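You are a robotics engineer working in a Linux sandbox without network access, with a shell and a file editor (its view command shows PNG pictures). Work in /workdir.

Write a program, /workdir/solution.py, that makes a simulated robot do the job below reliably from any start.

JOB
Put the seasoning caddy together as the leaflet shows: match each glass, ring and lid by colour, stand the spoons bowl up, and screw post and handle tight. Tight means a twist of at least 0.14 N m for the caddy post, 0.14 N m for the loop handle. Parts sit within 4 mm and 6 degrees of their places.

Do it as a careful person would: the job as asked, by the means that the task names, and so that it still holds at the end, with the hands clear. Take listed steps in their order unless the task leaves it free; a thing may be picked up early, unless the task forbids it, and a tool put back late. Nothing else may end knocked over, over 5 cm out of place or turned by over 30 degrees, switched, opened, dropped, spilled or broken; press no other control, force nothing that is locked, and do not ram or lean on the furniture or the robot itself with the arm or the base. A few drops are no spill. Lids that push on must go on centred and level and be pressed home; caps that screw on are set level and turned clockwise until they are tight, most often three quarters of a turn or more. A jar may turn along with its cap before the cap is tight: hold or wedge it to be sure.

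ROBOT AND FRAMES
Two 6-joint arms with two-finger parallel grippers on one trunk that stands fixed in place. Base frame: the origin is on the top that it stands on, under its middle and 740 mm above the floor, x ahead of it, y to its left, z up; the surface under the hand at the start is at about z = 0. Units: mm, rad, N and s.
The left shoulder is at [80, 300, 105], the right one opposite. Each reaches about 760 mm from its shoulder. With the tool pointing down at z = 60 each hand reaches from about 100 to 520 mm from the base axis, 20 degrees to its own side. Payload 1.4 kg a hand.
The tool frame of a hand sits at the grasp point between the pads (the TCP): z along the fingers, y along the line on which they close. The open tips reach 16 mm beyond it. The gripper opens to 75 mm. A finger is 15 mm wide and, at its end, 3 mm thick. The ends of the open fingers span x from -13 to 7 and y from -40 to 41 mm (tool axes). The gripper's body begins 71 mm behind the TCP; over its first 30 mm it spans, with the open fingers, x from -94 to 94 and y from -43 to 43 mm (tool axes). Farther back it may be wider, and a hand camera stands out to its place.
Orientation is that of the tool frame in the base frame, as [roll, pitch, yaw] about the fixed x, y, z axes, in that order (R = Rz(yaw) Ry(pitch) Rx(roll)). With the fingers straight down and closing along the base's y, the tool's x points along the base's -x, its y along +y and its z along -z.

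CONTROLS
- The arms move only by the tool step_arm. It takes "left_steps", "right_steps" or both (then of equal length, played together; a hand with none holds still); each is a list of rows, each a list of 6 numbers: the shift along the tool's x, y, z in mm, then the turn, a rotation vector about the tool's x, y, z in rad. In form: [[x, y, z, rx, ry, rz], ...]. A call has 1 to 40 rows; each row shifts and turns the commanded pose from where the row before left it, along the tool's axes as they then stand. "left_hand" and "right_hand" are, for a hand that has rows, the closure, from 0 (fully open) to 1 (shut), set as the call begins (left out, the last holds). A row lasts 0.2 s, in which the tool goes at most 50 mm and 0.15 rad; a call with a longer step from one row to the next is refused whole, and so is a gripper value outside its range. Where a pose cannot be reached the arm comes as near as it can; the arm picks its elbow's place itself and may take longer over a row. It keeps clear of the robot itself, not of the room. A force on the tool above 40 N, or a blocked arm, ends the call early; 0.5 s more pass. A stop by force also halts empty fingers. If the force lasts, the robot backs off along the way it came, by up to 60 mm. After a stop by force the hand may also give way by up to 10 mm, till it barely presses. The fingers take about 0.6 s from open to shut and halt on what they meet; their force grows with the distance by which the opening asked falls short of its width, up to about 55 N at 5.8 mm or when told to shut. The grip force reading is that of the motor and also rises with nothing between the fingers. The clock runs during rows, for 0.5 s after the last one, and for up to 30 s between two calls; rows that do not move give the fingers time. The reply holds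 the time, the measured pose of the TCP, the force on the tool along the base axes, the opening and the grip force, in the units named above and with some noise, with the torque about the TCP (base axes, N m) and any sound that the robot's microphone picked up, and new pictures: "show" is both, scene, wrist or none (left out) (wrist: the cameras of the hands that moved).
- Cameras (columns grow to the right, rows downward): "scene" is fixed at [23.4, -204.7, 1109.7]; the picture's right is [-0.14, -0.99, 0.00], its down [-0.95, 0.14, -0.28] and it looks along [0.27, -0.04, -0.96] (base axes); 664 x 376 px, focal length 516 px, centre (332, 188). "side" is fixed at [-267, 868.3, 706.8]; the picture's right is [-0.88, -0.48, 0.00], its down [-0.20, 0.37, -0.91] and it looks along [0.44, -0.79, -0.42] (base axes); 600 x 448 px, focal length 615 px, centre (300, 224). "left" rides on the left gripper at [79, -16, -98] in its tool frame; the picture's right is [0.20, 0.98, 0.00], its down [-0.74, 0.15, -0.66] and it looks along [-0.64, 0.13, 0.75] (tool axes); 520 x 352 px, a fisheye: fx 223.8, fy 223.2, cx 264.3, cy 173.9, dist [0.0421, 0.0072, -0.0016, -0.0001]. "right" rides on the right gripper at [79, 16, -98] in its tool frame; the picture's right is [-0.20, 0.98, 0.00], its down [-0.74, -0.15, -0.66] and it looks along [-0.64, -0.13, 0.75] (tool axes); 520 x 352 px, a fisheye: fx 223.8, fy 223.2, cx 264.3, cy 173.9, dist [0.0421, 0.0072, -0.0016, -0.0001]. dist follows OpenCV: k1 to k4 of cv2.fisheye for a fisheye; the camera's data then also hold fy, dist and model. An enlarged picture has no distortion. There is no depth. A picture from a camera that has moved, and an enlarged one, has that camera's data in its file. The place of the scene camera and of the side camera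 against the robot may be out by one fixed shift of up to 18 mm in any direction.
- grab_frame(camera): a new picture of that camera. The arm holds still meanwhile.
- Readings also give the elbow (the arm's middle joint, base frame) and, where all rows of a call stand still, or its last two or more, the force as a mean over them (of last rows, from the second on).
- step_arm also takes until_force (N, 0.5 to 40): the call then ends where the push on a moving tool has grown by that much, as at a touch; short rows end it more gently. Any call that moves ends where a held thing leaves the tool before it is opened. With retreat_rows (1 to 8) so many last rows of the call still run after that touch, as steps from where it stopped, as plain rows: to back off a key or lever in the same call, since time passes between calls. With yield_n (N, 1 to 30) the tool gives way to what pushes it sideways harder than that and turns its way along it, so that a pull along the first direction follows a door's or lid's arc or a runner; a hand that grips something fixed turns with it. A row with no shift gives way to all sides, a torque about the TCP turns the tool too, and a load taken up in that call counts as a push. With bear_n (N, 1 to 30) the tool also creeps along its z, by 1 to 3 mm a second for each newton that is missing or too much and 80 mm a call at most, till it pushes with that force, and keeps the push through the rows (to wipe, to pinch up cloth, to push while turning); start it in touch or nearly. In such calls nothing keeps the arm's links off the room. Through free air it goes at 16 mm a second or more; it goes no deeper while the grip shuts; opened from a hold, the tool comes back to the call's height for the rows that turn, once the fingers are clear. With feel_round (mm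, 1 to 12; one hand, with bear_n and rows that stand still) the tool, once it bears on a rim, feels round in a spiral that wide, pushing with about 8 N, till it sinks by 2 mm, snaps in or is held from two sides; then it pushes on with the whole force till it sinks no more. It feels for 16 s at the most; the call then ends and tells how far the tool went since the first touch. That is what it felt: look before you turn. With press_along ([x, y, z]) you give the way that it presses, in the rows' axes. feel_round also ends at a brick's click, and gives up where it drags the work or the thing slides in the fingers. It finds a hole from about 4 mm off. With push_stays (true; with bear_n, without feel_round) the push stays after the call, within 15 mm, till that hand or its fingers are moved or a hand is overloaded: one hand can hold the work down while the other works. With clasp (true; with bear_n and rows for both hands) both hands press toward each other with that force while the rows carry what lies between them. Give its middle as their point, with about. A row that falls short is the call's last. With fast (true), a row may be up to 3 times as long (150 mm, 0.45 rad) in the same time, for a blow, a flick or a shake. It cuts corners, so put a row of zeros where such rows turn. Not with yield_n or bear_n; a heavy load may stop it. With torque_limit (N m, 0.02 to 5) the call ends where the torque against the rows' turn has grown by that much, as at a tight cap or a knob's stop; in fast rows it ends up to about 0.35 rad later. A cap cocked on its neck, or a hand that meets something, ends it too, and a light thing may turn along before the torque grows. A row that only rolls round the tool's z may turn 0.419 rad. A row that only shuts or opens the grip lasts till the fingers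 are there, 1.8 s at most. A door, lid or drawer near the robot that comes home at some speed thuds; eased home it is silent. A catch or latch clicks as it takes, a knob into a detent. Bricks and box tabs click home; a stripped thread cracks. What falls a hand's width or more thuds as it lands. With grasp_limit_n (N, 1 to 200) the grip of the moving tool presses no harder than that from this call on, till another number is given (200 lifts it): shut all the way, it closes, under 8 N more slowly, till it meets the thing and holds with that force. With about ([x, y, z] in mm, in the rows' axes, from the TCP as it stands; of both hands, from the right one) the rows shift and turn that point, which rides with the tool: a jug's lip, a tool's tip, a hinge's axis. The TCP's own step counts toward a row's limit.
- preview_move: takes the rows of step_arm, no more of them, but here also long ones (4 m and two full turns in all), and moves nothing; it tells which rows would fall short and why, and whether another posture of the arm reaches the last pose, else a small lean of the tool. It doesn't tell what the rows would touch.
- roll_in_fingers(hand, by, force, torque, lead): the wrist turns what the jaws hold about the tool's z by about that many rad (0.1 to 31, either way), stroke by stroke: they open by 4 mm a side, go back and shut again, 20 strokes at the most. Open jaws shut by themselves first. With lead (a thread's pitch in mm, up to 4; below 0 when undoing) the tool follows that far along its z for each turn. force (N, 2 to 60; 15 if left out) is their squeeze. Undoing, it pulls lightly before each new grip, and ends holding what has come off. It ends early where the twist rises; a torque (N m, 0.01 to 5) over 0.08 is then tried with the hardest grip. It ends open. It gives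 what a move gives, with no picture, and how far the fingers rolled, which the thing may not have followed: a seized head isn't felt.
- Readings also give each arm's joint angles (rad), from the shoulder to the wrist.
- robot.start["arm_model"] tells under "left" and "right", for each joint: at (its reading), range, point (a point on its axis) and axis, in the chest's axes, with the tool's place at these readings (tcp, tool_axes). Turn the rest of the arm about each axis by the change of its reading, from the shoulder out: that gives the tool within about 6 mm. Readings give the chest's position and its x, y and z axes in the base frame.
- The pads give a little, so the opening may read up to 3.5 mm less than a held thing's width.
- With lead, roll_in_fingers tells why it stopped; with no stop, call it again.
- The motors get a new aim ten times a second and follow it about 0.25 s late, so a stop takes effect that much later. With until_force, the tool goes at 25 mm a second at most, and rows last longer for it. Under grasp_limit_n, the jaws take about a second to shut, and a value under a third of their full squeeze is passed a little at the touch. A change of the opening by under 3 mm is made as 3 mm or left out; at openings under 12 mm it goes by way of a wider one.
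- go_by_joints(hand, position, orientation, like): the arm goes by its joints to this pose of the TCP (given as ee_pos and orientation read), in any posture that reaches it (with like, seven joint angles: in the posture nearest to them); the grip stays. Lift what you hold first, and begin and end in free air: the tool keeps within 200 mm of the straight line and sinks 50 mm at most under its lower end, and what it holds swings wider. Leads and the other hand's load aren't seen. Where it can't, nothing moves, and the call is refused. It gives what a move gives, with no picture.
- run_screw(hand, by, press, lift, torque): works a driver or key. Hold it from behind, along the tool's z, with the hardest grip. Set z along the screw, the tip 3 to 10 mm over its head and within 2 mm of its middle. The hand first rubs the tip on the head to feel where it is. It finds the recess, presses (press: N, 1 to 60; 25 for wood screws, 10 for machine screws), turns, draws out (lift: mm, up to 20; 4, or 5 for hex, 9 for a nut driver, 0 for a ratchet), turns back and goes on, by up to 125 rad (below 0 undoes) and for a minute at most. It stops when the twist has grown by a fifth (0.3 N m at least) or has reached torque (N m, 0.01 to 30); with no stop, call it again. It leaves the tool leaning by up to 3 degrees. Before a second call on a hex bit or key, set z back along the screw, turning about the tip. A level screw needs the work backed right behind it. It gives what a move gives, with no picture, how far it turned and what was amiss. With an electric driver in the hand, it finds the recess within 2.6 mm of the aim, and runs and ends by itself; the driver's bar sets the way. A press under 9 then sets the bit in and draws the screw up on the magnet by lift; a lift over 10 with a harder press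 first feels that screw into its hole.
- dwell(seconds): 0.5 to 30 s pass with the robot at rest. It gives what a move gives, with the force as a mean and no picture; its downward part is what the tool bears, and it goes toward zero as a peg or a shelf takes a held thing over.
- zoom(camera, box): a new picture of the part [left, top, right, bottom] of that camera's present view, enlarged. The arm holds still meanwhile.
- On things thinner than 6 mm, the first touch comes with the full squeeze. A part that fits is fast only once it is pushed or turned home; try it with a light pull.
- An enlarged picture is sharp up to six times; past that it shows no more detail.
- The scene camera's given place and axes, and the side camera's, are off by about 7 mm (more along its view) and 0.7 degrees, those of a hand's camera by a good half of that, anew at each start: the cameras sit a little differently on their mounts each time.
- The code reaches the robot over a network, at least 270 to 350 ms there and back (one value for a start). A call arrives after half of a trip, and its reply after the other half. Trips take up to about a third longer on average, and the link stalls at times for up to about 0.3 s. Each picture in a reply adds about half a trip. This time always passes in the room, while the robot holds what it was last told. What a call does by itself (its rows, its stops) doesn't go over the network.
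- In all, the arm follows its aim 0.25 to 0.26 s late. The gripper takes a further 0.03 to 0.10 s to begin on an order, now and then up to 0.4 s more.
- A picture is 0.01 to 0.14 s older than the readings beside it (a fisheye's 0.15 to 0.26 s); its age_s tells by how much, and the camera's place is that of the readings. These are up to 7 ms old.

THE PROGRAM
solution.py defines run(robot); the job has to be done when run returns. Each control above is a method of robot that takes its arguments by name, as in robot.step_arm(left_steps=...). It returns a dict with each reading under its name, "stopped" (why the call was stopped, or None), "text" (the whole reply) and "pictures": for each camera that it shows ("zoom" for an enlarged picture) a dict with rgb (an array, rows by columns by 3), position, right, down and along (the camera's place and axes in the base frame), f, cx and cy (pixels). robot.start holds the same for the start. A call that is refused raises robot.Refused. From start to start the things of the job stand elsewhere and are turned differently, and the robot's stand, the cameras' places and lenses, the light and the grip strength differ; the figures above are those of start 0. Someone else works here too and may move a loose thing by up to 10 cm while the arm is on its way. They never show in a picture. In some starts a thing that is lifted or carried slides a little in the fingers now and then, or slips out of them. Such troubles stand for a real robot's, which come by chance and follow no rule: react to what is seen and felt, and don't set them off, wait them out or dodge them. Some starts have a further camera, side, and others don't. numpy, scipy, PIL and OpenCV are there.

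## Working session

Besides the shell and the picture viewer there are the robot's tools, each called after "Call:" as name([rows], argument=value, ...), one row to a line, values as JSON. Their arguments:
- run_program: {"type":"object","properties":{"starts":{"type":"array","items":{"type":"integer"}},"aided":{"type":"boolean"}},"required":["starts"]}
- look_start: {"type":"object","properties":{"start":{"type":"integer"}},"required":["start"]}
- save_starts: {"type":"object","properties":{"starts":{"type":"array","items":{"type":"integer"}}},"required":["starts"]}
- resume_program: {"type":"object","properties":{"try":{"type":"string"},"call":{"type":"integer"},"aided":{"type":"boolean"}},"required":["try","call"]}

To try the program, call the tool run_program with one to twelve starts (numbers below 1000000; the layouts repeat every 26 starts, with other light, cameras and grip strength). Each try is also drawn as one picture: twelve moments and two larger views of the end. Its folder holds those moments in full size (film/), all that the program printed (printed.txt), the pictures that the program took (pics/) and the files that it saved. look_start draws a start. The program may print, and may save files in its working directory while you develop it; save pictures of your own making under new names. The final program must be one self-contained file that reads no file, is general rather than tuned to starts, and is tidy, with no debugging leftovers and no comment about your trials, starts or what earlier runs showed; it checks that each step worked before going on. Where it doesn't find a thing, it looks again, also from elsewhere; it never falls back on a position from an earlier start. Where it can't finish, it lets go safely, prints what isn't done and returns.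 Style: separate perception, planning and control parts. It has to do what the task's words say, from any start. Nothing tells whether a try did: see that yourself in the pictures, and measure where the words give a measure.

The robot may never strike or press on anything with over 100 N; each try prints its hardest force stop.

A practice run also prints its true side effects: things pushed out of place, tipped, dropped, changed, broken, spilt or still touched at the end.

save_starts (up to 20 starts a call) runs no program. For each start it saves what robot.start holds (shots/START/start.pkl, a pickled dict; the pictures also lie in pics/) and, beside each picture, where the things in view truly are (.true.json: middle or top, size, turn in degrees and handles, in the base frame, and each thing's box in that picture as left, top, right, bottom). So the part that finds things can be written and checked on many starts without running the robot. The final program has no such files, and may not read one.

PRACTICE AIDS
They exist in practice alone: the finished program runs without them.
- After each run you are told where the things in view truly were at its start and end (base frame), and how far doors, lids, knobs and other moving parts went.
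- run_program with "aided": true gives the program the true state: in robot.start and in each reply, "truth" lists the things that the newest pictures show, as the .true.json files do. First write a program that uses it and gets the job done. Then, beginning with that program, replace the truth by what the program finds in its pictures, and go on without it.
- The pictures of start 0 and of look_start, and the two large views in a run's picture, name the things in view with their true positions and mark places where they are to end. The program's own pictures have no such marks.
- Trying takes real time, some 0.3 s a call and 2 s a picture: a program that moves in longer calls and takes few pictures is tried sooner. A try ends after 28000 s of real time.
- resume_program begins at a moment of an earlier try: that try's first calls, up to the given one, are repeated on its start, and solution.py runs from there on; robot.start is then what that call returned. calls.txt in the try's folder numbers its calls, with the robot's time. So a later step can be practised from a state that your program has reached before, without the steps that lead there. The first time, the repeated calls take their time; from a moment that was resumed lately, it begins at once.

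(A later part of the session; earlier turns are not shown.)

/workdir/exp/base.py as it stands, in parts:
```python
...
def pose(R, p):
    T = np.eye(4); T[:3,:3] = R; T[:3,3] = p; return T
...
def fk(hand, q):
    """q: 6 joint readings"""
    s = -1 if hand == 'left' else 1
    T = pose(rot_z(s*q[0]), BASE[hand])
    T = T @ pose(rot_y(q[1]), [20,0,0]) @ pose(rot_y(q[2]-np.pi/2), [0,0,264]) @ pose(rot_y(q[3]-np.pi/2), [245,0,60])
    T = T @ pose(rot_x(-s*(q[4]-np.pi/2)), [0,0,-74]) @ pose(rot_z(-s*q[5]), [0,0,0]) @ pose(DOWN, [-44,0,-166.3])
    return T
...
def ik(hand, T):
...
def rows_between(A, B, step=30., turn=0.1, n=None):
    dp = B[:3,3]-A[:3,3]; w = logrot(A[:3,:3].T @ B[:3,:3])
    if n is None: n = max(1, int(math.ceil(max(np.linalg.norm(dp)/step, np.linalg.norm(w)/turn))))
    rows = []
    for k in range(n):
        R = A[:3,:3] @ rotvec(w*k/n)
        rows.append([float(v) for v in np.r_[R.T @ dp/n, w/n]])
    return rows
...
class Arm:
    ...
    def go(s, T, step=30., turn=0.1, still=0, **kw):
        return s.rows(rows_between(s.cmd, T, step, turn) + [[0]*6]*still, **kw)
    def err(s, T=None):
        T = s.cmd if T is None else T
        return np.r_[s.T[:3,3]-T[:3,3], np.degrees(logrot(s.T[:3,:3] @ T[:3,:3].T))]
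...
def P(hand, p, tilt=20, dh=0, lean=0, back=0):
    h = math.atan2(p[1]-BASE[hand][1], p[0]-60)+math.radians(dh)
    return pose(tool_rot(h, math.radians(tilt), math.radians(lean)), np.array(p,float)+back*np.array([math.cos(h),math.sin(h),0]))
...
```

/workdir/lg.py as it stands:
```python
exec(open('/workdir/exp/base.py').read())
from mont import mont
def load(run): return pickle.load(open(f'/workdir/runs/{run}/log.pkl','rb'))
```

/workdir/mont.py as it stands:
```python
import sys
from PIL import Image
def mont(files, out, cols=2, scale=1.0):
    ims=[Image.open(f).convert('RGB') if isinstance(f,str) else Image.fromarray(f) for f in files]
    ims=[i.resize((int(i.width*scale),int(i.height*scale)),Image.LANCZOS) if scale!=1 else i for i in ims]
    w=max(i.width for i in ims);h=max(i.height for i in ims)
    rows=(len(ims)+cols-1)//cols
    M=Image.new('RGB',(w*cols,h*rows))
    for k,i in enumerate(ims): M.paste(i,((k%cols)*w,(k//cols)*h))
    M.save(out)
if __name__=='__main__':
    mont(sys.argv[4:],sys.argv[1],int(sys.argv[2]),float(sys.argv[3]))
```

```bash
cd /workdir; cat exp/vis0.py; cat exp/k1.py
```

```text
# dev version of the vision core, used for measuring geometry
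MATS = ['table','wood','red','green','yellow','white','steel','mirror','hole','hand','filling','any']
MI = {m:i for i,m in enumerate(MATS)}
class Shape:
    def __init__(s, lathes):
        V=[];S=[]
        for cx,cy,prof in lathes:
            for k,(r,z,m) in enumerate(prof):
                V.append((cx,cy,r,z))
                if m is not None and k+1<len(prof): S.append((len(V)-1,len(V),MI[m]))
        s.V=np.array(V,float); s.S=np.array(S)
    def cast(s,o,D):
        A=s.V[s.S[:,0]];B=s.V[s.S[:,1]]
        px=o[0]-A[:,0];py=o[1]-A[:,1];dz=B[:,3]-A[:,3];flat=np.abs(dz)<1e-6
        k=(B[:,2]-A[:,2])/np.where(flat,1,dz); r=A[:,2]+k*(o[2]-A[:,3])
        dx,dy,dzz=D[:,0:1],D[:,1:2],D[:,2:3]
        a=dx*dx+dy*dy-(k*dzz)**2; b=dx*px+dy*py-r*k*dzz; c=px*px+py*py-r*r
        with np.errstate(all='ignore'):
            root=np.sqrt(b*b-a*c); T=np.full(a.shape,np.inf)
            lo=np.minimum(A[:,3],B[:,3]);hi=np.maximum(A[:,3],B[:,3])
            for t in ((-b-root)/a,(-b+root)/a):
                z=o[2]+t*dzz
                T=np.where((t>0)&(z>=lo)&(z<=hi)&(t<T)&~flat,t,T)
            t=(A[:,3]-o[2])/dzz; rr=np.hypot(px+t*dx,py+t*dy)
            T=np.where(flat&(t>0)&(rr>=np.minimum(A[:,2],B[:,2]))&(rr<=np.maximum(A[:,2],B[:,2])),t,T)
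        j=T.argmin(1); t=T[np.arange(len(j)),j]
        return t,np.where(np.isfinite(t),s.S[j,2],0)
    def samples(s,o,f,gap=5):
        out=[]
        for i,(cx,cy,r,z) in enumerate(s.V):
            if r<=0: continue
            n=max(12,int(2*np.pi*r*f/np.linalg.norm(o-[cx,cy,z])/gap)); ph=np.arange(n)*2*np.pi/n
            out.append(np.c_[np.full(n,i),np.full(n,i),np.zeros(n),ph,-np.sin(ph),np.cos(ph),np.zeros(n)])
        for i,j,m in s.S:
            A,B=s.V[i],s.V[j];dz=B[3]-A[3]
            if abs(dz)<2: continue
            k=(B[2]-A[2])/dz;v=o[:2]-A[:2];c=(A[2]+k*(o[2]-A[3]))/np.hypot(*v)
            if abs(c)>=1: continue
            n=max(1,int(abs(dz)*f/np.linalg.norm(o-[A[0],A[1],A[3]])/gap*0.7));w=(np.arange(n)+.5)/n
            for sg in(-1,1):
                ph=math.atan2(v[1],v[0])+sg*math.acos(c)
                out.append(np.c_[np.full(n,i),np.full(n,j),w,np.full(n,ph),np.tile([k*math.cos(ph),k*math.sin(ph),1],(n,1))])
        return np.vstack(out)
    def points(s,E):
        v=s.V[E[:,0].astype(int)]*(1-E[:,2:3])+s.V[E[:,1].astype(int)]*E[:,2:3]
        return np.c_[v[:,0]+v[:,2]*np.cos(E[:,3]),v[:,1]+v[:,2]*np.sin(E[:,3]),v[:,3]]
    def edges(s,cam,C,gap=5,off=1.0):
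        """C: camera pose in part frame"""
        o=C[:3,3];E=s.samples(o,cam.f,gap);X=s.points(E);D=X-o;dist=np.linalg.norm(D,axis=1,keepdims=True)
        m=np.cross(E[:,4:],D);m/=np.linalg.norm(m,axis=1,keepdims=True);m*=dist/cam.f*off
        t1,m1=s.cast(o,D+m);t2,m2=s.cast(o,D-m)
        ok=(np.maximum(t1,t2)>1-0.7/dist[:,0])&(m1!=m2)
        sw=t1<t2; m=np.where(sw[:,None],-m,m); a=np.where(sw,m1,m2);b=np.where(sw,m2,m1)
        u=cam.project(X,C);tg=cam.project(X+E[:,4:]*.01,C)-u;n=np.c_[tg[:,1],-tg[:,0]];n/=np.linalg.norm(n,axis=1,keepdims=True)+1e-12
        n*=np.sign(((cam.project(X+m,C)-u)*n).sum(1))[:,None]
        H,W=cam.rgb.shape[:2]; ok&=(u[:,0]>3)&(u[:,0]<W-4)&(u[:,1]>3)&(u[:,1]<H-4)
        return E[ok],u[ok],n[ok],a[ok],b[ok]
def chroma(rgb,sig=0.8):
    x=np.log(cv2.GaussianBlur(rgb,(0,0),sig).astype(np.float32)+8)
    return np.dstack([x[...,0]-x[...,1],x[...,2]-x[...,1],x[...,1]])
def classes(rgb):
    ch=chroma(rgb); v=ch[::4,::4].reshape(-1,3); t=v[(v[:,0]<-.12)&(v[:,0]>-.5)&(v[:,1]>-.18)]; m=np.median(t,0)
    a,b,l=[ch[...,i]-m[i] for i in range(3)]
    def sg(x): return 1/(1+np.exp(-np.clip(x,-30,30)))
    C=np.zeros(a.shape+(len(MATS),),np.float32)
    C[...,0]=sg((.13-np.abs(a))/.03)*sg((.15-np.abs(b))/.04)
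    C[...,1]=sg((a-.33)/.04)*sg((.95-a)/.06)*sg((-b-.1)/.03)*sg((b+.58)/.05)
    C[...,2]=sg((a-.7)/.1)*sg((b+.2)/.05)
    C[...,3]=sg((-a+.0)/.05)*sg((-b-.22)/.05)
    C[...,4]=sg((a-.2)/.05)*sg((-b-.55)/.07)*sg((.75-a)/.06)
    C[...,5]=sg((a-.11)/.03)*sg((.42-a)/.04)*sg((.15-np.abs(b))/.04)*sg((l-.12)/.07)
    C[...,6]=C[...,5]
    C[...,8]=sg((-l-.75)/.1)
    C[...,9]=sg((a-.14)/.03)*sg((.38-a)/.04)*sg((.12-np.abs(b))/.03)*sg((.0-l)/.07)
    return C
KNOWN=np.array([1,1,1,1,1,1,1,0,1,1,0,0],bool)
def samp(img,U):
    U=U.astype(np.float32)-0.5
    if img.ndim==3 and img.shape[2]>4: return np.concatenate([cv2.remap(np.ascontiguousarray(img[...,k:k+4]),U[...,0],U[...,1],cv2.INTER_LINEAR) for k in range(0,img.shape[2],4)],-1)
    return cv2.remap(img,U[...,0],U[...,1],cv2.INTER_LINEAR,borderMode=cv2.BORDER_REPLICATE)
def prep(cam):
    if not hasattr(cam,'cl'):
        cam.cl=classes(cam.rgb); cam.sm=cv2.GaussianBlur(cam.rgb.astype(np.float32),(0,0),0.8)
def profiles(cam,u,n,a,b,R,signed=True):
    s=np.arange(-R-3,R+3.01,.5);U=u[:,None]+n[:,None]*s[None,:,None]
    I=samp(cam.sm,U);Cl=samp(cam.cl,U)
    g=np.linalg.norm(I[:,7:-5]-I[:,5:-7],axis=2)
    i=np.arange(len(u));Pa=Cl[i,:,a];Pb=Cl[i,:,b]
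    wa=Pa[:,1:-11]*(1-Pa[:,11:-1]);wb=Pb[:,11:-1]*(1-Pb[:,1:-11])
    w=np.where(KNOWN[a][:,None],np.maximum(wa,np.where(KNOWN[b]&(b>0),0.7,0)[:,None]*wb),np.where((KNOWN[b]&(b>0))[:,None],wb,.3))
    if not signed: w=w*0+1
    peak=np.zeros_like(g,bool);peak[:,1:-1]=(g[:,1:-1]>=g[:,:-2])&(g[:,1:-1]>g[:,2:])
    sub=np.zeros_like(g);sub[:,1:-1]=.25*(g[:,:-2]-g[:,2:])/np.minimum(g[:,:-2]-2*g[:,1:-1]+g[:,2:],-1e-6)
    return s[6:-6]+sub*peak,peak*w*g/(g+12)
def twist(d): return pose(rotvec(d[3:]),d[:3])
def coarse(cam,sh,C,R=70):
    E,u,n,a,b=sh.edges(cam,C,gap=8,off=1.5)
    best=None;H,W=cam.rgb.shape[:2];cl=cv2.GaussianBlur(cam.cl,(0,0),2.5)
    k=KNOWN[a];u,n,a=u[k],n[k],a[k]
    g=np.arange(-R,R+1,2);S=np.stack(np.meshgrid(g,g),-1).reshape(-1,2)
    def at(v):
        p=(v[:,None]+S[None]).astype(int);return cl[p[...,1].clip(0,H-1),p[...,0].clip(0,W-1),a[:,None]]
    sc=(at(u-4*n)*(1-at(u+4*n))).mean(0);j=sc.argmax()
    u0=u.mean(0);ray=lambda p:np.array([(p[0]-cam.cx)/cam.f,(p[1]-cam.cy)/cam.f,1])
    r0,r1=ray(u0),ray(u0+S[j]);w=np.cross(r1,r0)/np.linalg.norm(r0)/np.linalg.norm(r1)
    return C@pose(rotvec(w),[0,0,0]),sc[j]
def match(cam,sh,C,sig,signed=True,gap=5):
    E,u,n,a,b=sh.edges(cam,C,gap)
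    s,sc=profiles(cam,u,n,a,b,int(np.ceil(2.5*sig)),signed)
    sc=sc*np.exp(-.5*(s/sig)**2);j=sc.argmax(1);i=np.arange(len(j))
    return E,u,n,s[i,j],sc[i,j]
def refine(cam,sh,C,sigs=(12,8,5,3,2,1.5),prior=(10,10,10,.1,.1,.1),signed=True):
    tot=np.zeros(6);L=np.diag(1/np.array(prior)**2)
    for sig in sigs:
        E,u,n,s,w0=match(cam,sh,C,sig,signed);X=sh.points(E)
        J=np.stack([((cam.project(X,twist(np.eye(6)[k]*1e-4)@C)-u)*n).sum(1)/1e-4 for k in range(6)],1)
        d=np.zeros(6)
        for it in range(6):
            r=s-J@d;w=w0/(1+(r/(sig*.4))**2)/sig**2
            d=np.linalg.solve(J.T@(J*w[:,None])+L,J.T@(w*s)-L@tot)
        tot+=d;C=twist(d)@C
    r=s-J@d;good=(w0>.1)&(np.abs(r)<1.5)
    return C,good.mean(),np.sqrt((r[good]**2).mean())
def overlay(cam,sh,C,scale=1,gap=4):
    prep(cam);im=cv2.resize(cam.rgb,None,fx=scale,fy=scale,interpolation=cv2.INTER_CUBIC)
    E,u,n,s,w=match(cam,sh,C,1.5,True,gap)
    for p,ww in zip(u,w): cv2.circle(im,tuple((p*scale*16-8).astype(int)),12,(255,0,255) if ww>.1 else (0,0,0),-1,cv2.LINE_AA,4)
    return im
def bundle(views,make,g,free,signed=True,rounds=4,lock=(),sig=2):
    """views: list of [cam, C]"""
    for rd in range(rounds):
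        sh=make(g);ng=len(free);H=np.eye(ng)*1e-2;B=np.zeros(ng);back=[];res=[]
        for v in views:
            cam,C=v;E,u,n,s,w0=match(cam,sh,C,sig,signed,3);X=sh.points(E)
            J=np.stack([((cam.project(X,twist(np.eye(6)[k]*1e-4)@C)-u)*n).sum(1)/1e-4 for k in range(6)],1)
            G=np.stack([((cam.project(make({**g,k:g[k]+1e-3}).points(E),C)-u)*n).sum(1)/1e-3 for k in free],1)
            w=w0/(1+(s/1.)**2);Lp=np.diag([1e-3]*3+[1.]*3)
            for k in lock: Lp[k,k]=1e9
            Hj=np.linalg.inv(J.T@(J*w[:,None])+Lp);JG=J.T@(G*w[:,None]);Js=J.T@(w*s)
            H+=G.T@(G*w[:,None])-JG.T@Hj@JG;B+=G.T@(w*s)-JG.T@Hj@Js;back.append((Hj,JG,Js));res.append(s[w0>.1])
        d=np.linalg.solve(H,B);g={**g,**{k:g[k]+x for k,x in zip(free,d)}}
        for v,(Hj,JG,Js) in zip(views,back): v[1]=twist(Hj@(Js-JG@d))@v[1]
    sd=np.sqrt(np.diag(np.linalg.inv(H)))*.5
    print('med res',np.median(np.abs(np.concatenate(res))),' '.join(f'{k}={g[k]:.2f}({x:.2f})' for k,x in zip(free,sd)))
    return g
def part_pose(t,yaw=None):
    return pose(rot_z(math.radians(t['yaw']+90 if yaw is None else yaw)),[t['centre'][0],t['centre'][1],0])
exec(open('lg.py').read())
from scipy.optimize import least_squares
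g,Cs=pickle.load(open('tmp/frame.pkl','rb'));k=0
def joints(hand,q):
    s = -1 if hand == 'left' else 1
    T = pose(rot_z(s*q[0]), BASE[hand]);out=[(T[:3,3],s*T[:3,2])]
    for M in (pose(rot_y(q[1]), [20,0,0]), pose(rot_y(q[2]-np.pi/2), [0,0,264]), pose(rot_y(q[3]-np.pi/2), [245,0,60])):
        T=T@M;out.append((T[:3,3],T[:3,1]))
    T=T@pose(rot_x(-s*(q[4]-np.pi/2)), [0,0,-74]);out.append((T[:3,3],-s*T[:3,0]));out.append((T[:3,3],-s*T[:3,2]))
    return out
def lever(hand,q):
    J=joints(hand,q);T=fk(hand,q)
    coms=[((J[1][0]+J[2][0])/2,1.2),((J[2][0]+J[3][0])/2,1.0),(J[3][0],.45),(J[4][0],.4),(T[:3,3]+T[:3,:3]@[-35,0,-100],.8)]
    first=[0,0,1,2,4,4]
    return np.array([sum(m*9.81*np.cross(c-p,[0,0,-1])@a/1000 for c,m in coms[first[i]:]) for i,(p,a) in enumerate(J)])
for run in('004_start0','004_start7'):
    L=load(run);t=truth(L[0],'frame')[0];Tp=pose(rot_z(math.radians(t['yaw']+90)),[t['centre'][0],t['centre'][1],0])
    D=[]
    for d in L:
        if d['tag']!='frame':continue
        cam=Cam(d['pictures']['zoom']);Tt=Tp@Cs[k];k+=1
        Tr=read_pose(d['read'],'left');M=inv(Tr)@cam.T
        D.append((Tr,cam.T,Tt,read_q(d['read'],'left')))
    M=np.mean([inv(d[0])@d[1] for d in D],0);u,_,vt=np.linalg.svd(M[:3,:3]);M[:3,:3]=u@vt;print(M[:3,3],np.std([(inv(d[0])@d[1])[:3,3] for d in D],0))
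    Q=[ik('left',d[1]@inv(M))[0] for d in D]
    for i,(d,q) in enumerate(zip(D,Q)):
        if i%3==0 or i>21:
            E=inv(d[1]@inv(M))@d[2]@inv(M);print(np.degrees(q).round(0),E[:3,3],np.degrees(logrot(E[:3,:3])),np.degrees(ik('left',d[2]@inv(M))[0]-q),lever('left',q))
    def res(x,mode):
        out=[]
        for d,q in zip(D,Q):
            dq=x[:6].copy()
            if mode>0:dq+=x[12:18]*lever('left',q)
            if mode>1:dq+=x[21:27]*np.tanh(lever('left',q)/.1)
            if mode>2:dq+=x[27:33]*(q-np.mean(Q,0))
            T=fk('left',q+dq)@M@pose(rotvec(x[9:12]),x[6:9])
            E=inv(T)@pose(rot_z(x[20]),[x[18],x[19],0]+Tp[:3,3]-rot_z(x[20])@Tp[:3,3])@d[2]
            out.append(np.r_[E[:3,3],logrot(E[:3,:3])*200])
        return np.r_[np.ravel(out),x/np.r_[[.05]*6,[4]*3,[.007]*3,[.02]*6,.3,.3,.005,[.02]*6,[.02]*6]*.2]
    for mode in range(4):
        r=least_squares(res,np.zeros(33),args=(mode,),x_scale='jac');x=r.x;e=r.fun[:-33].reshape(-1,6)
        print('mode',mode,'rms',e.std(0),'\n off',np.degrees(x[:6]),'mount',x[6:9],np.degrees(x[9:12]),'comp',np.degrees(x[12:18]),'\n play',np.degrees(x[21:27]),'gain',x[27:33]*100)
```

View /workdir/start0/pics/000_scene.png

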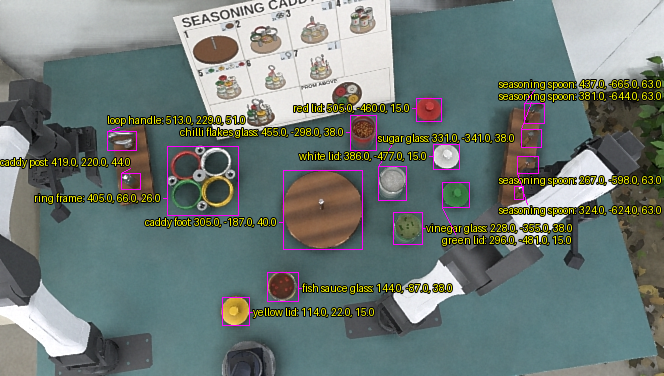

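View /workdir/start0/pics/000_side.png

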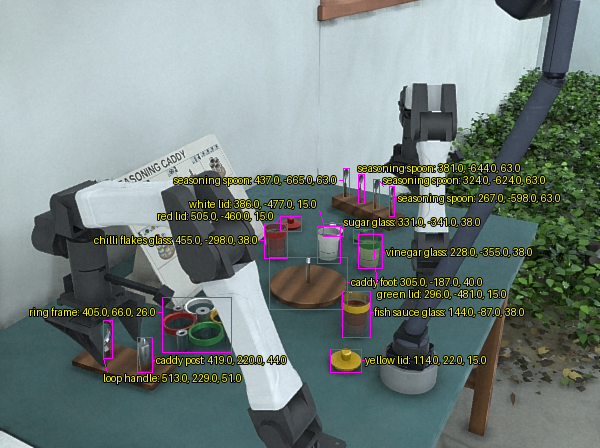

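```bash
cd /workdir; ls shots/0 shots/0/pics runs/005_start2 runs/005_start2/pics | head -100; python3 -c "
import json
d=json.load(open('shots/0/pics/000_scene.true.json'))
for t in (d if isinstance(d,list) else d.get('things',d)): print(t)
"
```

```text
runs/005_start2:
calls.txt
film
film.png
log.pkl
pics
printed.txt
solution.py

runs/005_start2/pics:
000_left.json
000_left.png
000_right.json
000_right.png
000_scene.json
000_scene.png
000_side.json
000_side.png
009_side.json
009_side.png
010_zoom.json
010_zoom.png
011_zoom.json
011_zoom.png
012_zoom.json
012_zoom.png
013_zoom.json
013_zoom.png
014_zoom.json
014_zoom.png
015_zoom.json
015_zoom.png
016_zoom.json
016_zoom.png
017_zoom.json
017_zoom.png
018_zoom.json
018_zoom.png
019_zoom.json
019_zoom.png
021_zoom.json
021_zoom.png
022_zoom.json
022_zoom.png
023_zoom.json
023_zoom.png
024_zoom.json
024_zoom.png
025_zoom.json
025_zoom.png
026_zoom.json
026_zoom.png
031_zoom.json
031_zoom.png
034_zoom.json
034_zoom.png
036_zoom.json
036_zoom.png
038_zoom.json
038_zoom.png
041_zoom.json
041_zoom.png
045_zoom.json
045_zoom.png
046_zoom.json
046_zoom.png
049_zoom.json
049_zoom.png
050_zoom.json
050_zoom.png
053_zoom.json
053_zoom.png
054_zoom.json
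054_zoom.png
062_zoom.json
062_zoom.png
064_zoom.json
064_zoom.png
066_zoom.json
066_zoom.png
069_zoom.json
069_zoom.png
071_zoom.json
071_zoom.png
075_zoom.json
075_zoom.png
076_zoom.json
076_zoom.png
079_zoom.json
079_zoom.png
080_zoom.json
080_zoom.png
083_zoom.json
083_zoom.png
084_zoom.json
084_zoom.png
088_scene.json
088_scene.png

shots/0:
{'name': 'caddy foot', 'centre': [305.0, -187.0, 40.0], 'size': [174.0, 174.0, 80.0], 'yaw': -81.0, 'tilt': 0, 'foot_top_z': [0.0, 80.0], 'box': [283, 170, 362, 249]}
{'name': 'chilli flakes glass', 'centre': [455.0, -298.0, 38.0], 'size': [55.0, 55.0, 76.0], 'yaw': -88.0, 'tilt': 0, 'foot_top_z': [0.0, 76.0], 'box': [350, 115, 376, 150]}
{'name': 'red lid', 'centre': [505.0, -460.0, 15.0], 'size': [57.0, 57.0, 29.0], 'yaw': -60.0, 'tilt': 0, 'foot_top_z': [0.0, 29.0], 'box': [416, 98, 441, 121]}
{'name': 'seasoning spoon', 'centre': [267.0, -598.0, 63.0], 'size': [22.0, 9.0, 115.0], 'yaw': -95.0, 'tilt': 6, 'foot_top_z': [4.0, 121.0], 'box': [514, 186, 523, 199]}
{'name': 'sugar glass', 'centre': [331.0, -341.0, 38.0], 'size': [55.0, 55.0, 76.0], 'yaw': -76.0, 'tilt': 0, 'foot_top_z': [0.0, 76.0], 'box': [378, 166, 406, 200]}
{'name': 'white lid', 'centre': [386.0, -477.0, 15.0], 'size': [57.0, 57.0, 29.0], 'yaw': -60.0, 'tilt': 0, 'foot_top_z': [0.0, 29.0], 'box': [433, 144, 459, 169]}
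{'name': 'seasoning spoon', 'centre': [324.0, -624.0, 63.0], 'size': [22.0, 9.0, 115.0], 'yaw': -111.0, 'tilt': 0, 'foot_top_z': [5.0, 120.0], 'box': [517, 156, 538, 173]}
{'name': 'fish sauce glass', 'centre': [144.0, -87.0, 38.0], 'size': [55.0, 55.0, 76.0], 'yaw': -96.0, 'tilt': 0, 'foot_top_z': [0.0, 76.0], 'box': [267, 272, 298, 301]}
{'name': 'yellow lid', 'centre': [114.0, 22.0, 15.0], 'size': [57.0, 57.0, 29.0], 'yaw': -107.0, 'tilt': 0, 'foot_top_z': [0.0, 29.0], 'box': [222, 297, 249, 325]}
{'name': 'seasoning spoon', 'centre': [381.0, -644.0, 63.0], 'size': [22.0, 9.0, 115.0], 'yaw': -111.0, 'tilt': 0, 'foot_top_z': [5.0, 120.0], 'box': [521, 129, 541, 147]}
{'name': 'vinegar glass', 'centre': [228.0, -355.0, 38.0], 'size': [55.0, 55.0, 76.0], 'yaw': -103.0, 'tilt': 0, 'foot_top_z': [0.0, 76.0], 'box': [393, 212, 422, 244]}
{'name': 'green lid', 'centre': [296.0, -481.0, 15.0], 'size': [57.0, 57.0, 29.0], 'yaw': -80.0, 'tilt': 0, 'foot_top_z': [0.0, 29.0], 'box': [442, 182, 469, 207]}
{'name': 'seasoning spoon', 'centre': [437.0, -665.0, 63.0], 'size': [22.0, 9.0, 115.0], 'yaw': -110.0, 'tilt': 0, 'foot_top_z': [5.0, 120.0], 'box': [524, 103, 544, 123]}
{'name': 'ring frame', 'centre': [405.0, 66.0, 26.0], 'size': [149.0, 149.0, 52.0], 'yaw': -92.0, 'tilt': 0, 'foot_top_z': [0.0, 52.0], 'box': [167, 146, 238, 215]}
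{'name': 'caddy post', 'centre': [419.0, 220.0, 44.0], 'size': [22.0, 22.0, 64.0], 'yaw': -85.0, 'tilt': 0, 'foot_top_z': [12.0, 76.0], 'box': [121, 173, 140, 189]}
{'name': 'loop handle', 'centre': [513.0, 229.0, 51.0], 'size': [61.0, 22.0, 78.0], 'yaw': -85.0, 'tilt': 0, 'foot_top_z': [12.0, 90.0], 'box': [107, 131, 136, 150]}
```

```bash
cd /workdir; cat > exp/e5.py <<'EOF'
BAND=np.radians([.2,.5,.45,.3,.3,.3])
def run(robot):
    L = Arm(robot, 'left'); h='left'
    p = L.T[:3,3].copy(); L.go(pose(L.T[:3,:3], p+[0,0,30])); L.go(P(h, p+[0,0,60], 25))
    rng=np.random.default_rng(0)
    def path(Ts):
        rows=[];c=L.cmd
        for T in Ts: rows+=rows_between(c,T,n=1);c=T
        return L.rows(rows)
    errs=[]
    for k in range(8):
        T=P(h,[rng.uniform(250,400),rng.uniform(-20,150),rng.uniform(130,170)],28,rng.uniform(-30,30))
        q0=ik(h,L.cmd)[0];L.go(T);lag=BAND*np.sign(ik(h,T)[0]-q0);es=[L.err(T)[:3]]
        for it in range(4):
            qr=ik(h,L.T)[0];e=ik(h,T)[0]-qr
            d=np.where(np.abs(e)>np.radians(.05),e+BAND*np.sign(e)-lag,0)
            path([fk(h,ik(h,L.cmd)[0]+d)]*2);lag=np.clip(lag+d-(ik(h,L.T)[0]-qr),-BAND,BAND)
            es.append(L.err(T)[:3])
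        errs.append(es)
    errs=np.array(errs);print('play xy',np.linalg.norm(errs[...,:2],axis=2).mean(0),np.linalg.norm(errs[...,:2],axis=2).max(0),'z',np.abs(errs[...,2]).mean(0),errs[...,2].mean(0),L.r['clock'])
    spot=[260,160]
    # slow vertical descents after a dither: how straight are they
    for rep in range(3):
        T=P(h,[260+40*rep,160-60*rep,150],25);L.go(T);q=ik(h,T)[0]
        path([fk(h,q+2.4*(1-i/12)*(-1)**i*BAND) for i in range(12)]+[T]);print('dithered',L.err())
        for k in range(6):
            L.go(pose(T[:3,:3],T[:3,3]-[0,0,3*(k+1)]),n=None) if False else L.go(pose(T[:3,:3],T[:3,3]-[0,0,4*(k+1)]),step=2);print('  down',L.err(),np.degrees(ik(h,L.T)[0]-ik(h,L.cmd)[0]))
    L.go(P(h,spot+[130],15),grip=1);L.go(P(h,spot+[35],15));print('above',L.err(),L.r['left_contact_force'])
    def down(d,n,**kw):
        r=L.rows([list(L.cmd[:3,:3].T@[0,0,-d/n])+[0,0,0]]*n,**kw);print(d,n,kw,'z',L.T[2,3],'err',L.err(),r['left_contact_force'],r['left_wrist_torque'],r['clock']);return r
    r=down(40,10,until_force=3);print(r['text'][:300],[k for k in r if 'left_' not in k and 'right_' not in k])
    L.cmd=L.T;down(0,3);down(-20,2);down(40,20,until_force=6);L.cmd=L.T;down(0,3);down(-20,2);down(18,3)
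    for k in range(8): down(3,1)
    down(-40,3);L.cmd=L.T
    down(30,10,until_force=3);L.cmd=L.T;r=down(0,15,bear_n=8);print(r['text'][:300],[k for k in r if 'left_' not in k and 'right_' not in k]);down(0,3);down(-20,2)
EOF
cat exp/base.py exp/e5.py > solution.py; python3 mont.py tmp/m.png 3 0.8 shots/{1,3,4,5,6,8,9,10,11}/pics/000_scene.png; python3 exp/k1.py 2>&1 | grep -A2 "mode 1"
```

```text
mode 1 rms [0.67 0.34 0.29 0.17 0.4  0.32] 
 off [ 1.26 -2.26  3.49 -2.11  1.49  1.13] mount [ 4.52 -3.08  0.67] [ 0.18 -0.08 -0.23] comp [ 0.    0.12 -0.44  1.17  0.75  1.77] 
 play [0. 0. 0. 0. 0. 0.] gain [0. 0. 0. 0. 0. 0.]
--
mode 1 rms [0.41 0.2  0.18 0.13 0.28 0.24] 
 off [-0.3  -1.36  2.1  -1.39 -1.09 -0.28] mount [-4.85 -3.09 -1.83] [-0.2  -0.35 -0.15] comp [ 0.    0.05 -0.19  0.64 -0.03  1.55] 
 play [0. 0. 0. 0. 0. 0.] gain [0. 0. 0. 0. 0. 0.]
```

Call:
run_program(starts=[0], aided=true)

```text
start 0: the program ran to its end; ended at 136 s after 88 calls; force stops 0; side effects: none; picture: runs/007_start0/film.png
truly, at the start (base frame, mm): caddy foot middle [305.0, -187.0, 40.0], turned -81.0 degrees; chilli flakes glass middle [455.0, -298.0, 38.0], turned -88.0 degrees; red lid middle [505.0, -460.0, 15.0], turned -60.0 degrees; seasoning spoon middle [267.0, -598.0, 63.0], turned -95.0 degrees; sugar glass middle [331.0, -341.0, 38.0], turned -76.0 degrees; white lid middle [386.0, -477.0, 15.0], turned -60.0 degrees; seasoning spoon middle [324.0, -624.0, 63.0], turned -111.0 degrees; fish sauce glass middle [144.0, -87.0, 38.0], turned -96.0 degrees; yellow lid middle [114.0, 22.0, 15.0], turned -107.0 degrees; seasoning spoon middle [381.0, -644.0, 63.0], turned -111.0 degrees; vinegar glass middle [228.0, -355.0, 38.0], turned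 -103.0 degrees; green lid middle [296.0, -481.0, 15.0], turned -80.0 degrees; seasoning spoon middle [437.0, -665.0, 63.0], turned -110.0 degrees; ring frame middle [405.0, 66.0, 26.0], turned -92.0 degrees; caddy post middle [419.0, 220.0, 44.0], turned -85.0 degrees; loop handle middle [513.0, 229.0, 51.0], turned -85.0 degrees
truly, at the end (base frame, mm): caddy foot middle [305.0, -187.0, 40.0], turned -81.0 degrees; chilli flakes glass middle [455.0, -298.0, 38.0], turned -88.0 degrees; red lid middle [505.0, -460.0, 15.0], turned -60.0 degrees; seasoning spoon middle [267.0, -598.0, 63.0], turned -95.0 degrees; sugar glass middle [331.0, -341.0, 38.0], turned -76.0 degrees; white lid middle [386.0, -477.0, 15.0], turned -60.0 degrees; seasoning spoon middle [324.0, -624.0, 63.0], turned -111.0 degrees; fish sauce glass middle [144.0, -87.0, 38.0], turned -96.0 degrees; yellow lid middle [114.0, 22.0, 15.0], turned -107.0 degrees; seasoning spoon middle [381.0, -644.0, 63.0], turned -111.0 degrees; vinegar glass middle [228.0, -355.0, 38.0], turned -103.0 degrees; green lid middle [296.0, -481.0, 15.0], turned -80.0 degrees; seasoning spoon middle [437.0, -665.0, 63.0], turned -110.0 degrees; ring frame middle [405.0, 66.0, 26.0], turned -92.0 degrees; caddy post middle [419.0, 220.0, 44.0], turned -85.0 degrees; loop handle middle [513.0, 229.0, 51.0], turned -85.0 degrees
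8.5
STOPPED stopped in row 14 (left hand): the force on the tool changed by as much as was asked; the commanded pose now lies on the row's line, as far along as the tool got
40 20 {'until_force': 6} z 15.6 err [ 2.7  -1.5  20.   -0.34 -0.39  0.04] [-1.8, 0.4, -0.2] [0.01, -0.05, 0.02] 112.3
0 3 {} z 15.6 err [0.  0.1 0.  0.  0.  0. ] [-0.7, -1.2, 0.8] [0.01, -0.04, -0.01] 113.7
-20 2 {} z 31.2 err [-2.7   2.2  -4.4   0.5   0.63 -0.04] [-0.8, -0.2, -1.6] [0.0, 0.0, -0.02] 115.0
18 3 {} z 19.8 err [-0.4   0.5   2.2  -0.   -0.    0.06] [0.0, 0.9, 0.2] [0.02, 0.02, 0.0] 116.4
3 1 {} z 17.3 err [ 0.    0.3   2.7  -0.07 -0.09  0.06] [-0.3, -0.6, 0.3] [0.02, -0.02, -0.03] 117.4
3 1 {} z 15.5 err [ 0.4   0.3   3.9  -0.07 -0.09  0.06] [-0.8, 0.1, 5.0] [0.01, 0.04, 0.01] 118.5
3 1 {} z 15.4 err [ 0.4   0.2   6.8  -0.07 -0.09  0.06] [-0.9, 0.8, 6.5] [0.03, 0.03, -0.01] 119.5
3 1 {} z 15.4 err [ 0.3   0.2   9.8  -0.07 -0.09  0.06] [-0.7, 0.2, 9.2] [0.0, 0.03, 0.03] 120.6
3 1 {} z 15.3 err [ 0.3   0.1  12.7  -0.07 -0.09  0.06] [-1.5, 0.0, 12.0] [0.0, 0.04, 0.0] 121.7
3 1 {} z 15.2 err [ 0.4   0.1  15.6  -0.07 -0.09  0.06] [-2.8, 1.4, 16.0] [0.05, 0.08, 0.02] 122.7
3 1 {} z 15.1 err [ 0.3   0.1  18.5  -0.24 -0.32  0.05] [-3.2, 1.2, 18.5] [0.05, 0.08, 0.02] 123.8
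3 1 {} z 14.6 err [ 0.   -0.4  21.   -0.3  -0.42 -0.06] [-3.6, 2.2, 23.3] [0.05, 0.1, 0.0] 124.8
-40 3 {} z 29.3 err [-2.4   2.2  -4.3   0.46  0.87 -0.09] [0.5, 0.4, -1.1] [0.0, 0.0, 0.03] 126.3
STOPPED stopped in row 9 (left hand): the force on the tool changed by as much as was asked; the commanded pose now lies on the row's line, as far along as the tool got
30 10 {'until_force': 3} z 15.4 err [ 1.8  -1.9  16.1  -0.49 -0.7   0.06] [0.6, 0.0, 0.4] [0.01, -0.01, 0.0] 128.9
0 15 {'bear_n': 8} z 15.1 err [ 0.1   0.   -0.3   0.03  0.05  0.06] [-2.1, 0.9, 8.3] [-0.03, 0.02, 0.02] 132.8
clock: 132.8
left_ee_pos: [261.7, 158.6, 15.1]
left_orientation: [-3.14, 0.264, 2.534]
left_contact_force: [-2.1, 0.9, 8.3]
left_mean force: [-1.99, 1.04, 7.86]
left_wrist_torque: [-0.03, 0.02, 0.02]
left_opening: 0.0
left_finger_force: 41.6
left_joint angles: [0.611, -0.08, 0.0, 2.34, 0.618, 1.571, ['stopped', 'text', 'clock', "left joints allow a turn about the tool's z of", 'chest position', 'chest axes', 'truth', 'pictures']
0 3 {} z 15.1 err [ 0.1   0.   -0.3   0.03  0.05  0.06] [-2.3, 1.3, 9.5] [0.03, 0.06, -0.02] 134.2
-20 2 {} z 22.6 err [ -1.5    1.3  -12.8    0.62   0.89   0.  ] [-0.7, -0.3, -1.0] [-0.03, 0.0, -0.01] 135.5
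```

View /workdir/tmp/m.png

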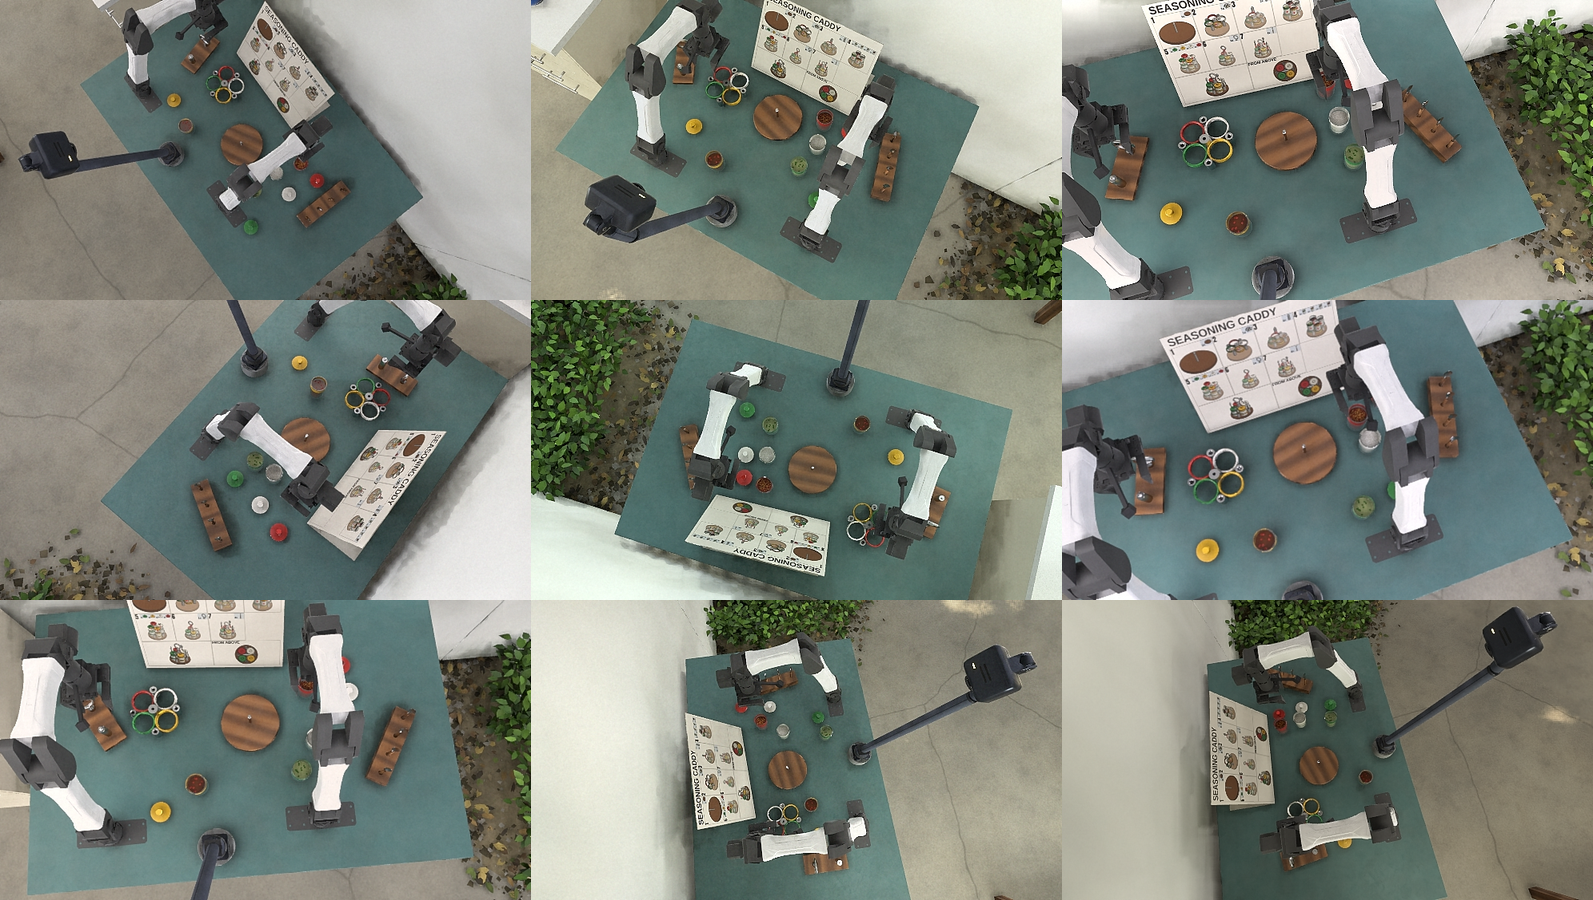

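```bash
cd /workdir; cat runs/007_start0/printed.txt | cut -c1-220 | head -45
```

```text
play xy [2.14 0.99 1.28 0.74 0.88] [4.32 1.52 2.08 1.31 1.4 ] z [1.9  1.48 1.44 0.81 0.58] [-1.46  0.92  1.27  0.37 -0.06] 62.3
dithered [ 0.4   0.    0.9   0.15 -0.01 -0.16]
  down [-0.4   0.2   1.3   0.31  0.3  -0.18] [ 0.06  0.33 -0.61  0.7   0.02 -0.15]
  down [ 0.5   0.1   1.9   0.08  0.17 -0.12] [-0.14  0.3  -0.68  0.57 -0.14 -0.22]
  down [ 0.7   0.    1.7   0.2   0.23 -0.09] [-0.1   0.45 -0.75  0.61 -0.05 -0.18]
  down [ 0.6  -0.5   1.2   0.2   0.23 -0.21] [ 0.01  0.48 -0.66  0.48 -0.05 -0.19]
  down [ 0.    0.    1.1   0.26  0.4  -0.12] [-0.03  0.47 -0.67  0.68 -0.08 -0.13]
  down [ 0.    0.    1.8   0.26  0.4  -0.12] [-0.03  0.47 -0.83  0.84 -0.08 -0.13]
dithered [ 0.5   0.2   0.4   0.25  0.34 -0.18]
  down [ 0.5  -0.3   2.3   0.17  0.25 -0.18] [-0.06  0.43 -1.    0.87 -0.13 -0.2 ]
  down [ 0.    0.5   2.    0.36  0.47 -0.23] [-0.11  0.49 -1.05  1.15 -0.16 -0.3 ]
  down [ 0.4  -0.2   2.3   0.29  0.3  -0.21] [-0.02  0.49 -1.07  1.   -0.07 -0.22]
  down [ 0.8  -0.9   2.6   0.22  0.21 -0.21] [ 0.03  0.54 -1.16  0.93 -0.04 -0.17]
  down [ 0.5  -0.5   2.3   0.29  0.3  -0.21] [ 0.01  0.53 -1.11  1.   -0.05 -0.19]
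  down [ 0.4  -0.8   2.3   0.29  0.3  -0.21] [ 0.07  0.55 -1.13  1.   -0.03 -0.14]
dithered [ 0.1   0.   -1.4   0.26  0.41 -0.05]
  down [ 1.8  -0.1   1.1   0.07  0.35  0.02] [-0.27  0.62 -1.07  0.75 -0.28 -0.16]
  down [1.1  0.1  1.9  0.15 0.44 0.02] [-0.22  0.59 -1.24  1.07 -0.26 -0.11]
  down [ 1.9  -0.8   2.6  -0.01  0.27  0.02] [-0.2   0.64 -1.4   0.95 -0.25 -0.09]
  down [ 0.8  -0.4   0.2   0.19  0.48 -0.1 ] [-0.14  0.63 -0.92  0.76 -0.27 -0.14]
  down [ 0.9  -0.6   1.1   0.15  0.43 -0.1 ] [-0.13  0.62 -1.1   0.89 -0.26 -0.13]
  down [ 1.   -0.1   0.9   0.19  0.48  0.02] [-0.19  0.61 -1.05  0.92 -0.24 -0.08]
above [ 1.5  -1.7   5.5  -0.26 -0.53  0.09] [-0.5, 0.0, 1.6]
STOPPED stopped in row 8 (left hand): the force on the tool changed by as much as was asked; the commanded pose now lies on the row's line, as far along as the tool got
40 10 {'until_force': 3} z 15.6 err [-0.5  -0.2  20.6   0.2   0.13  0.09] [-0.1, 0.4, -0.1] [-0.02, 0.02, -0.03] 105.8
clock: 105.8
left_ee_pos: [259.5, 159.8, 15.6]
left_orientation: [3.14, 0.258, 2.532]
left_contact_force: [-0.1, 0.4, -0.1]
left_wrist_torque: [-0.02, 0.02, -0.03]
left_opening: 0.0
left_finger_force: 42.1
left_joint angles: [0.614, -0.086, 0.0, 2.344, 0.627, 1.574, 0.005]
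left_elbow: [58.1, 302.0,  ['stopped', 'text', 'clock', "left joints allow a turn about the tool's z of", 'chest position', 'chest axes', 'stopped in row 8 (left hand)', 'truth', 'pictures']
0 3 {} z 15.5 err [ 0.1  0.2 -0.1  0.   0.   0. ] [-0.7, 0.1, -0.1] [0.01, 0.0, 0.0] 107.3
-20 2 {} z 32.0 err [-0.7   1.2  -3.6   0.16  0.24  0.11] [0.5, 0.4, -0.1] [-0.04, -0.02, 0.01] 108.5
STOPPED stopped in row 14 (left hand): the force on the tool changed by as much as was asked; the commanded pose now lies on the row's line, as far along as the tool got
40 20 {'until_force': 6} z 15.6 err [ 2.7  -1.5  20.   -0.34 -0.39  0.04] [-1.8, 0.4, -0.2] [0.01, -0.05, 0.02] 112.3
0 3 {} z 15.6 err [0.  0.1 0.  0.  0.  0. ] [-0.7, -1.2, 0.8] [0.01, -0.04, -0.01] 113.7
-20 2 {} z 31.2 err [-2.7   2.2  -4.4   0.5   0.63 -0.04] [-0.8, -0.2, -1.6] [0.0, 0.0, -0.02] 115.0
18 3 {} z 19.8 err [-0.4   0.5   2.2  -0.   -0.    0.06] [0.0, 0.9, 0.2] [0.02, 0.02, 0.0] 116.4
3 1 {} z 17.3 err [ 0.    0.3   2.7  -0.07 -0.09  0.06] [-0.3, -0.6, 0.3] [0.02, -0.02, -0.03] 117.4
3 1 {} z 15.5 err [ 0.4   0.3   3.9  -0.07 -0.09  0.06] [-0.8, 0.1, 5.0] [0.01, 0.04, 0.01] 118.5
3 1 {} z 15.4 err [ 0.4   0.2   6.8  -0.07 -0.09  0.06] [-0.9, 0.8, 6.5] [0.03, 0.03, -0.01] 119.5
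3 1 {} z 15.4 err [ 0.3   0.2   9.8  -0.07 -0.09  0.06] [-0.7, 0.2, 9.2] [0.0, 0.03, 0.03] 120.6
```

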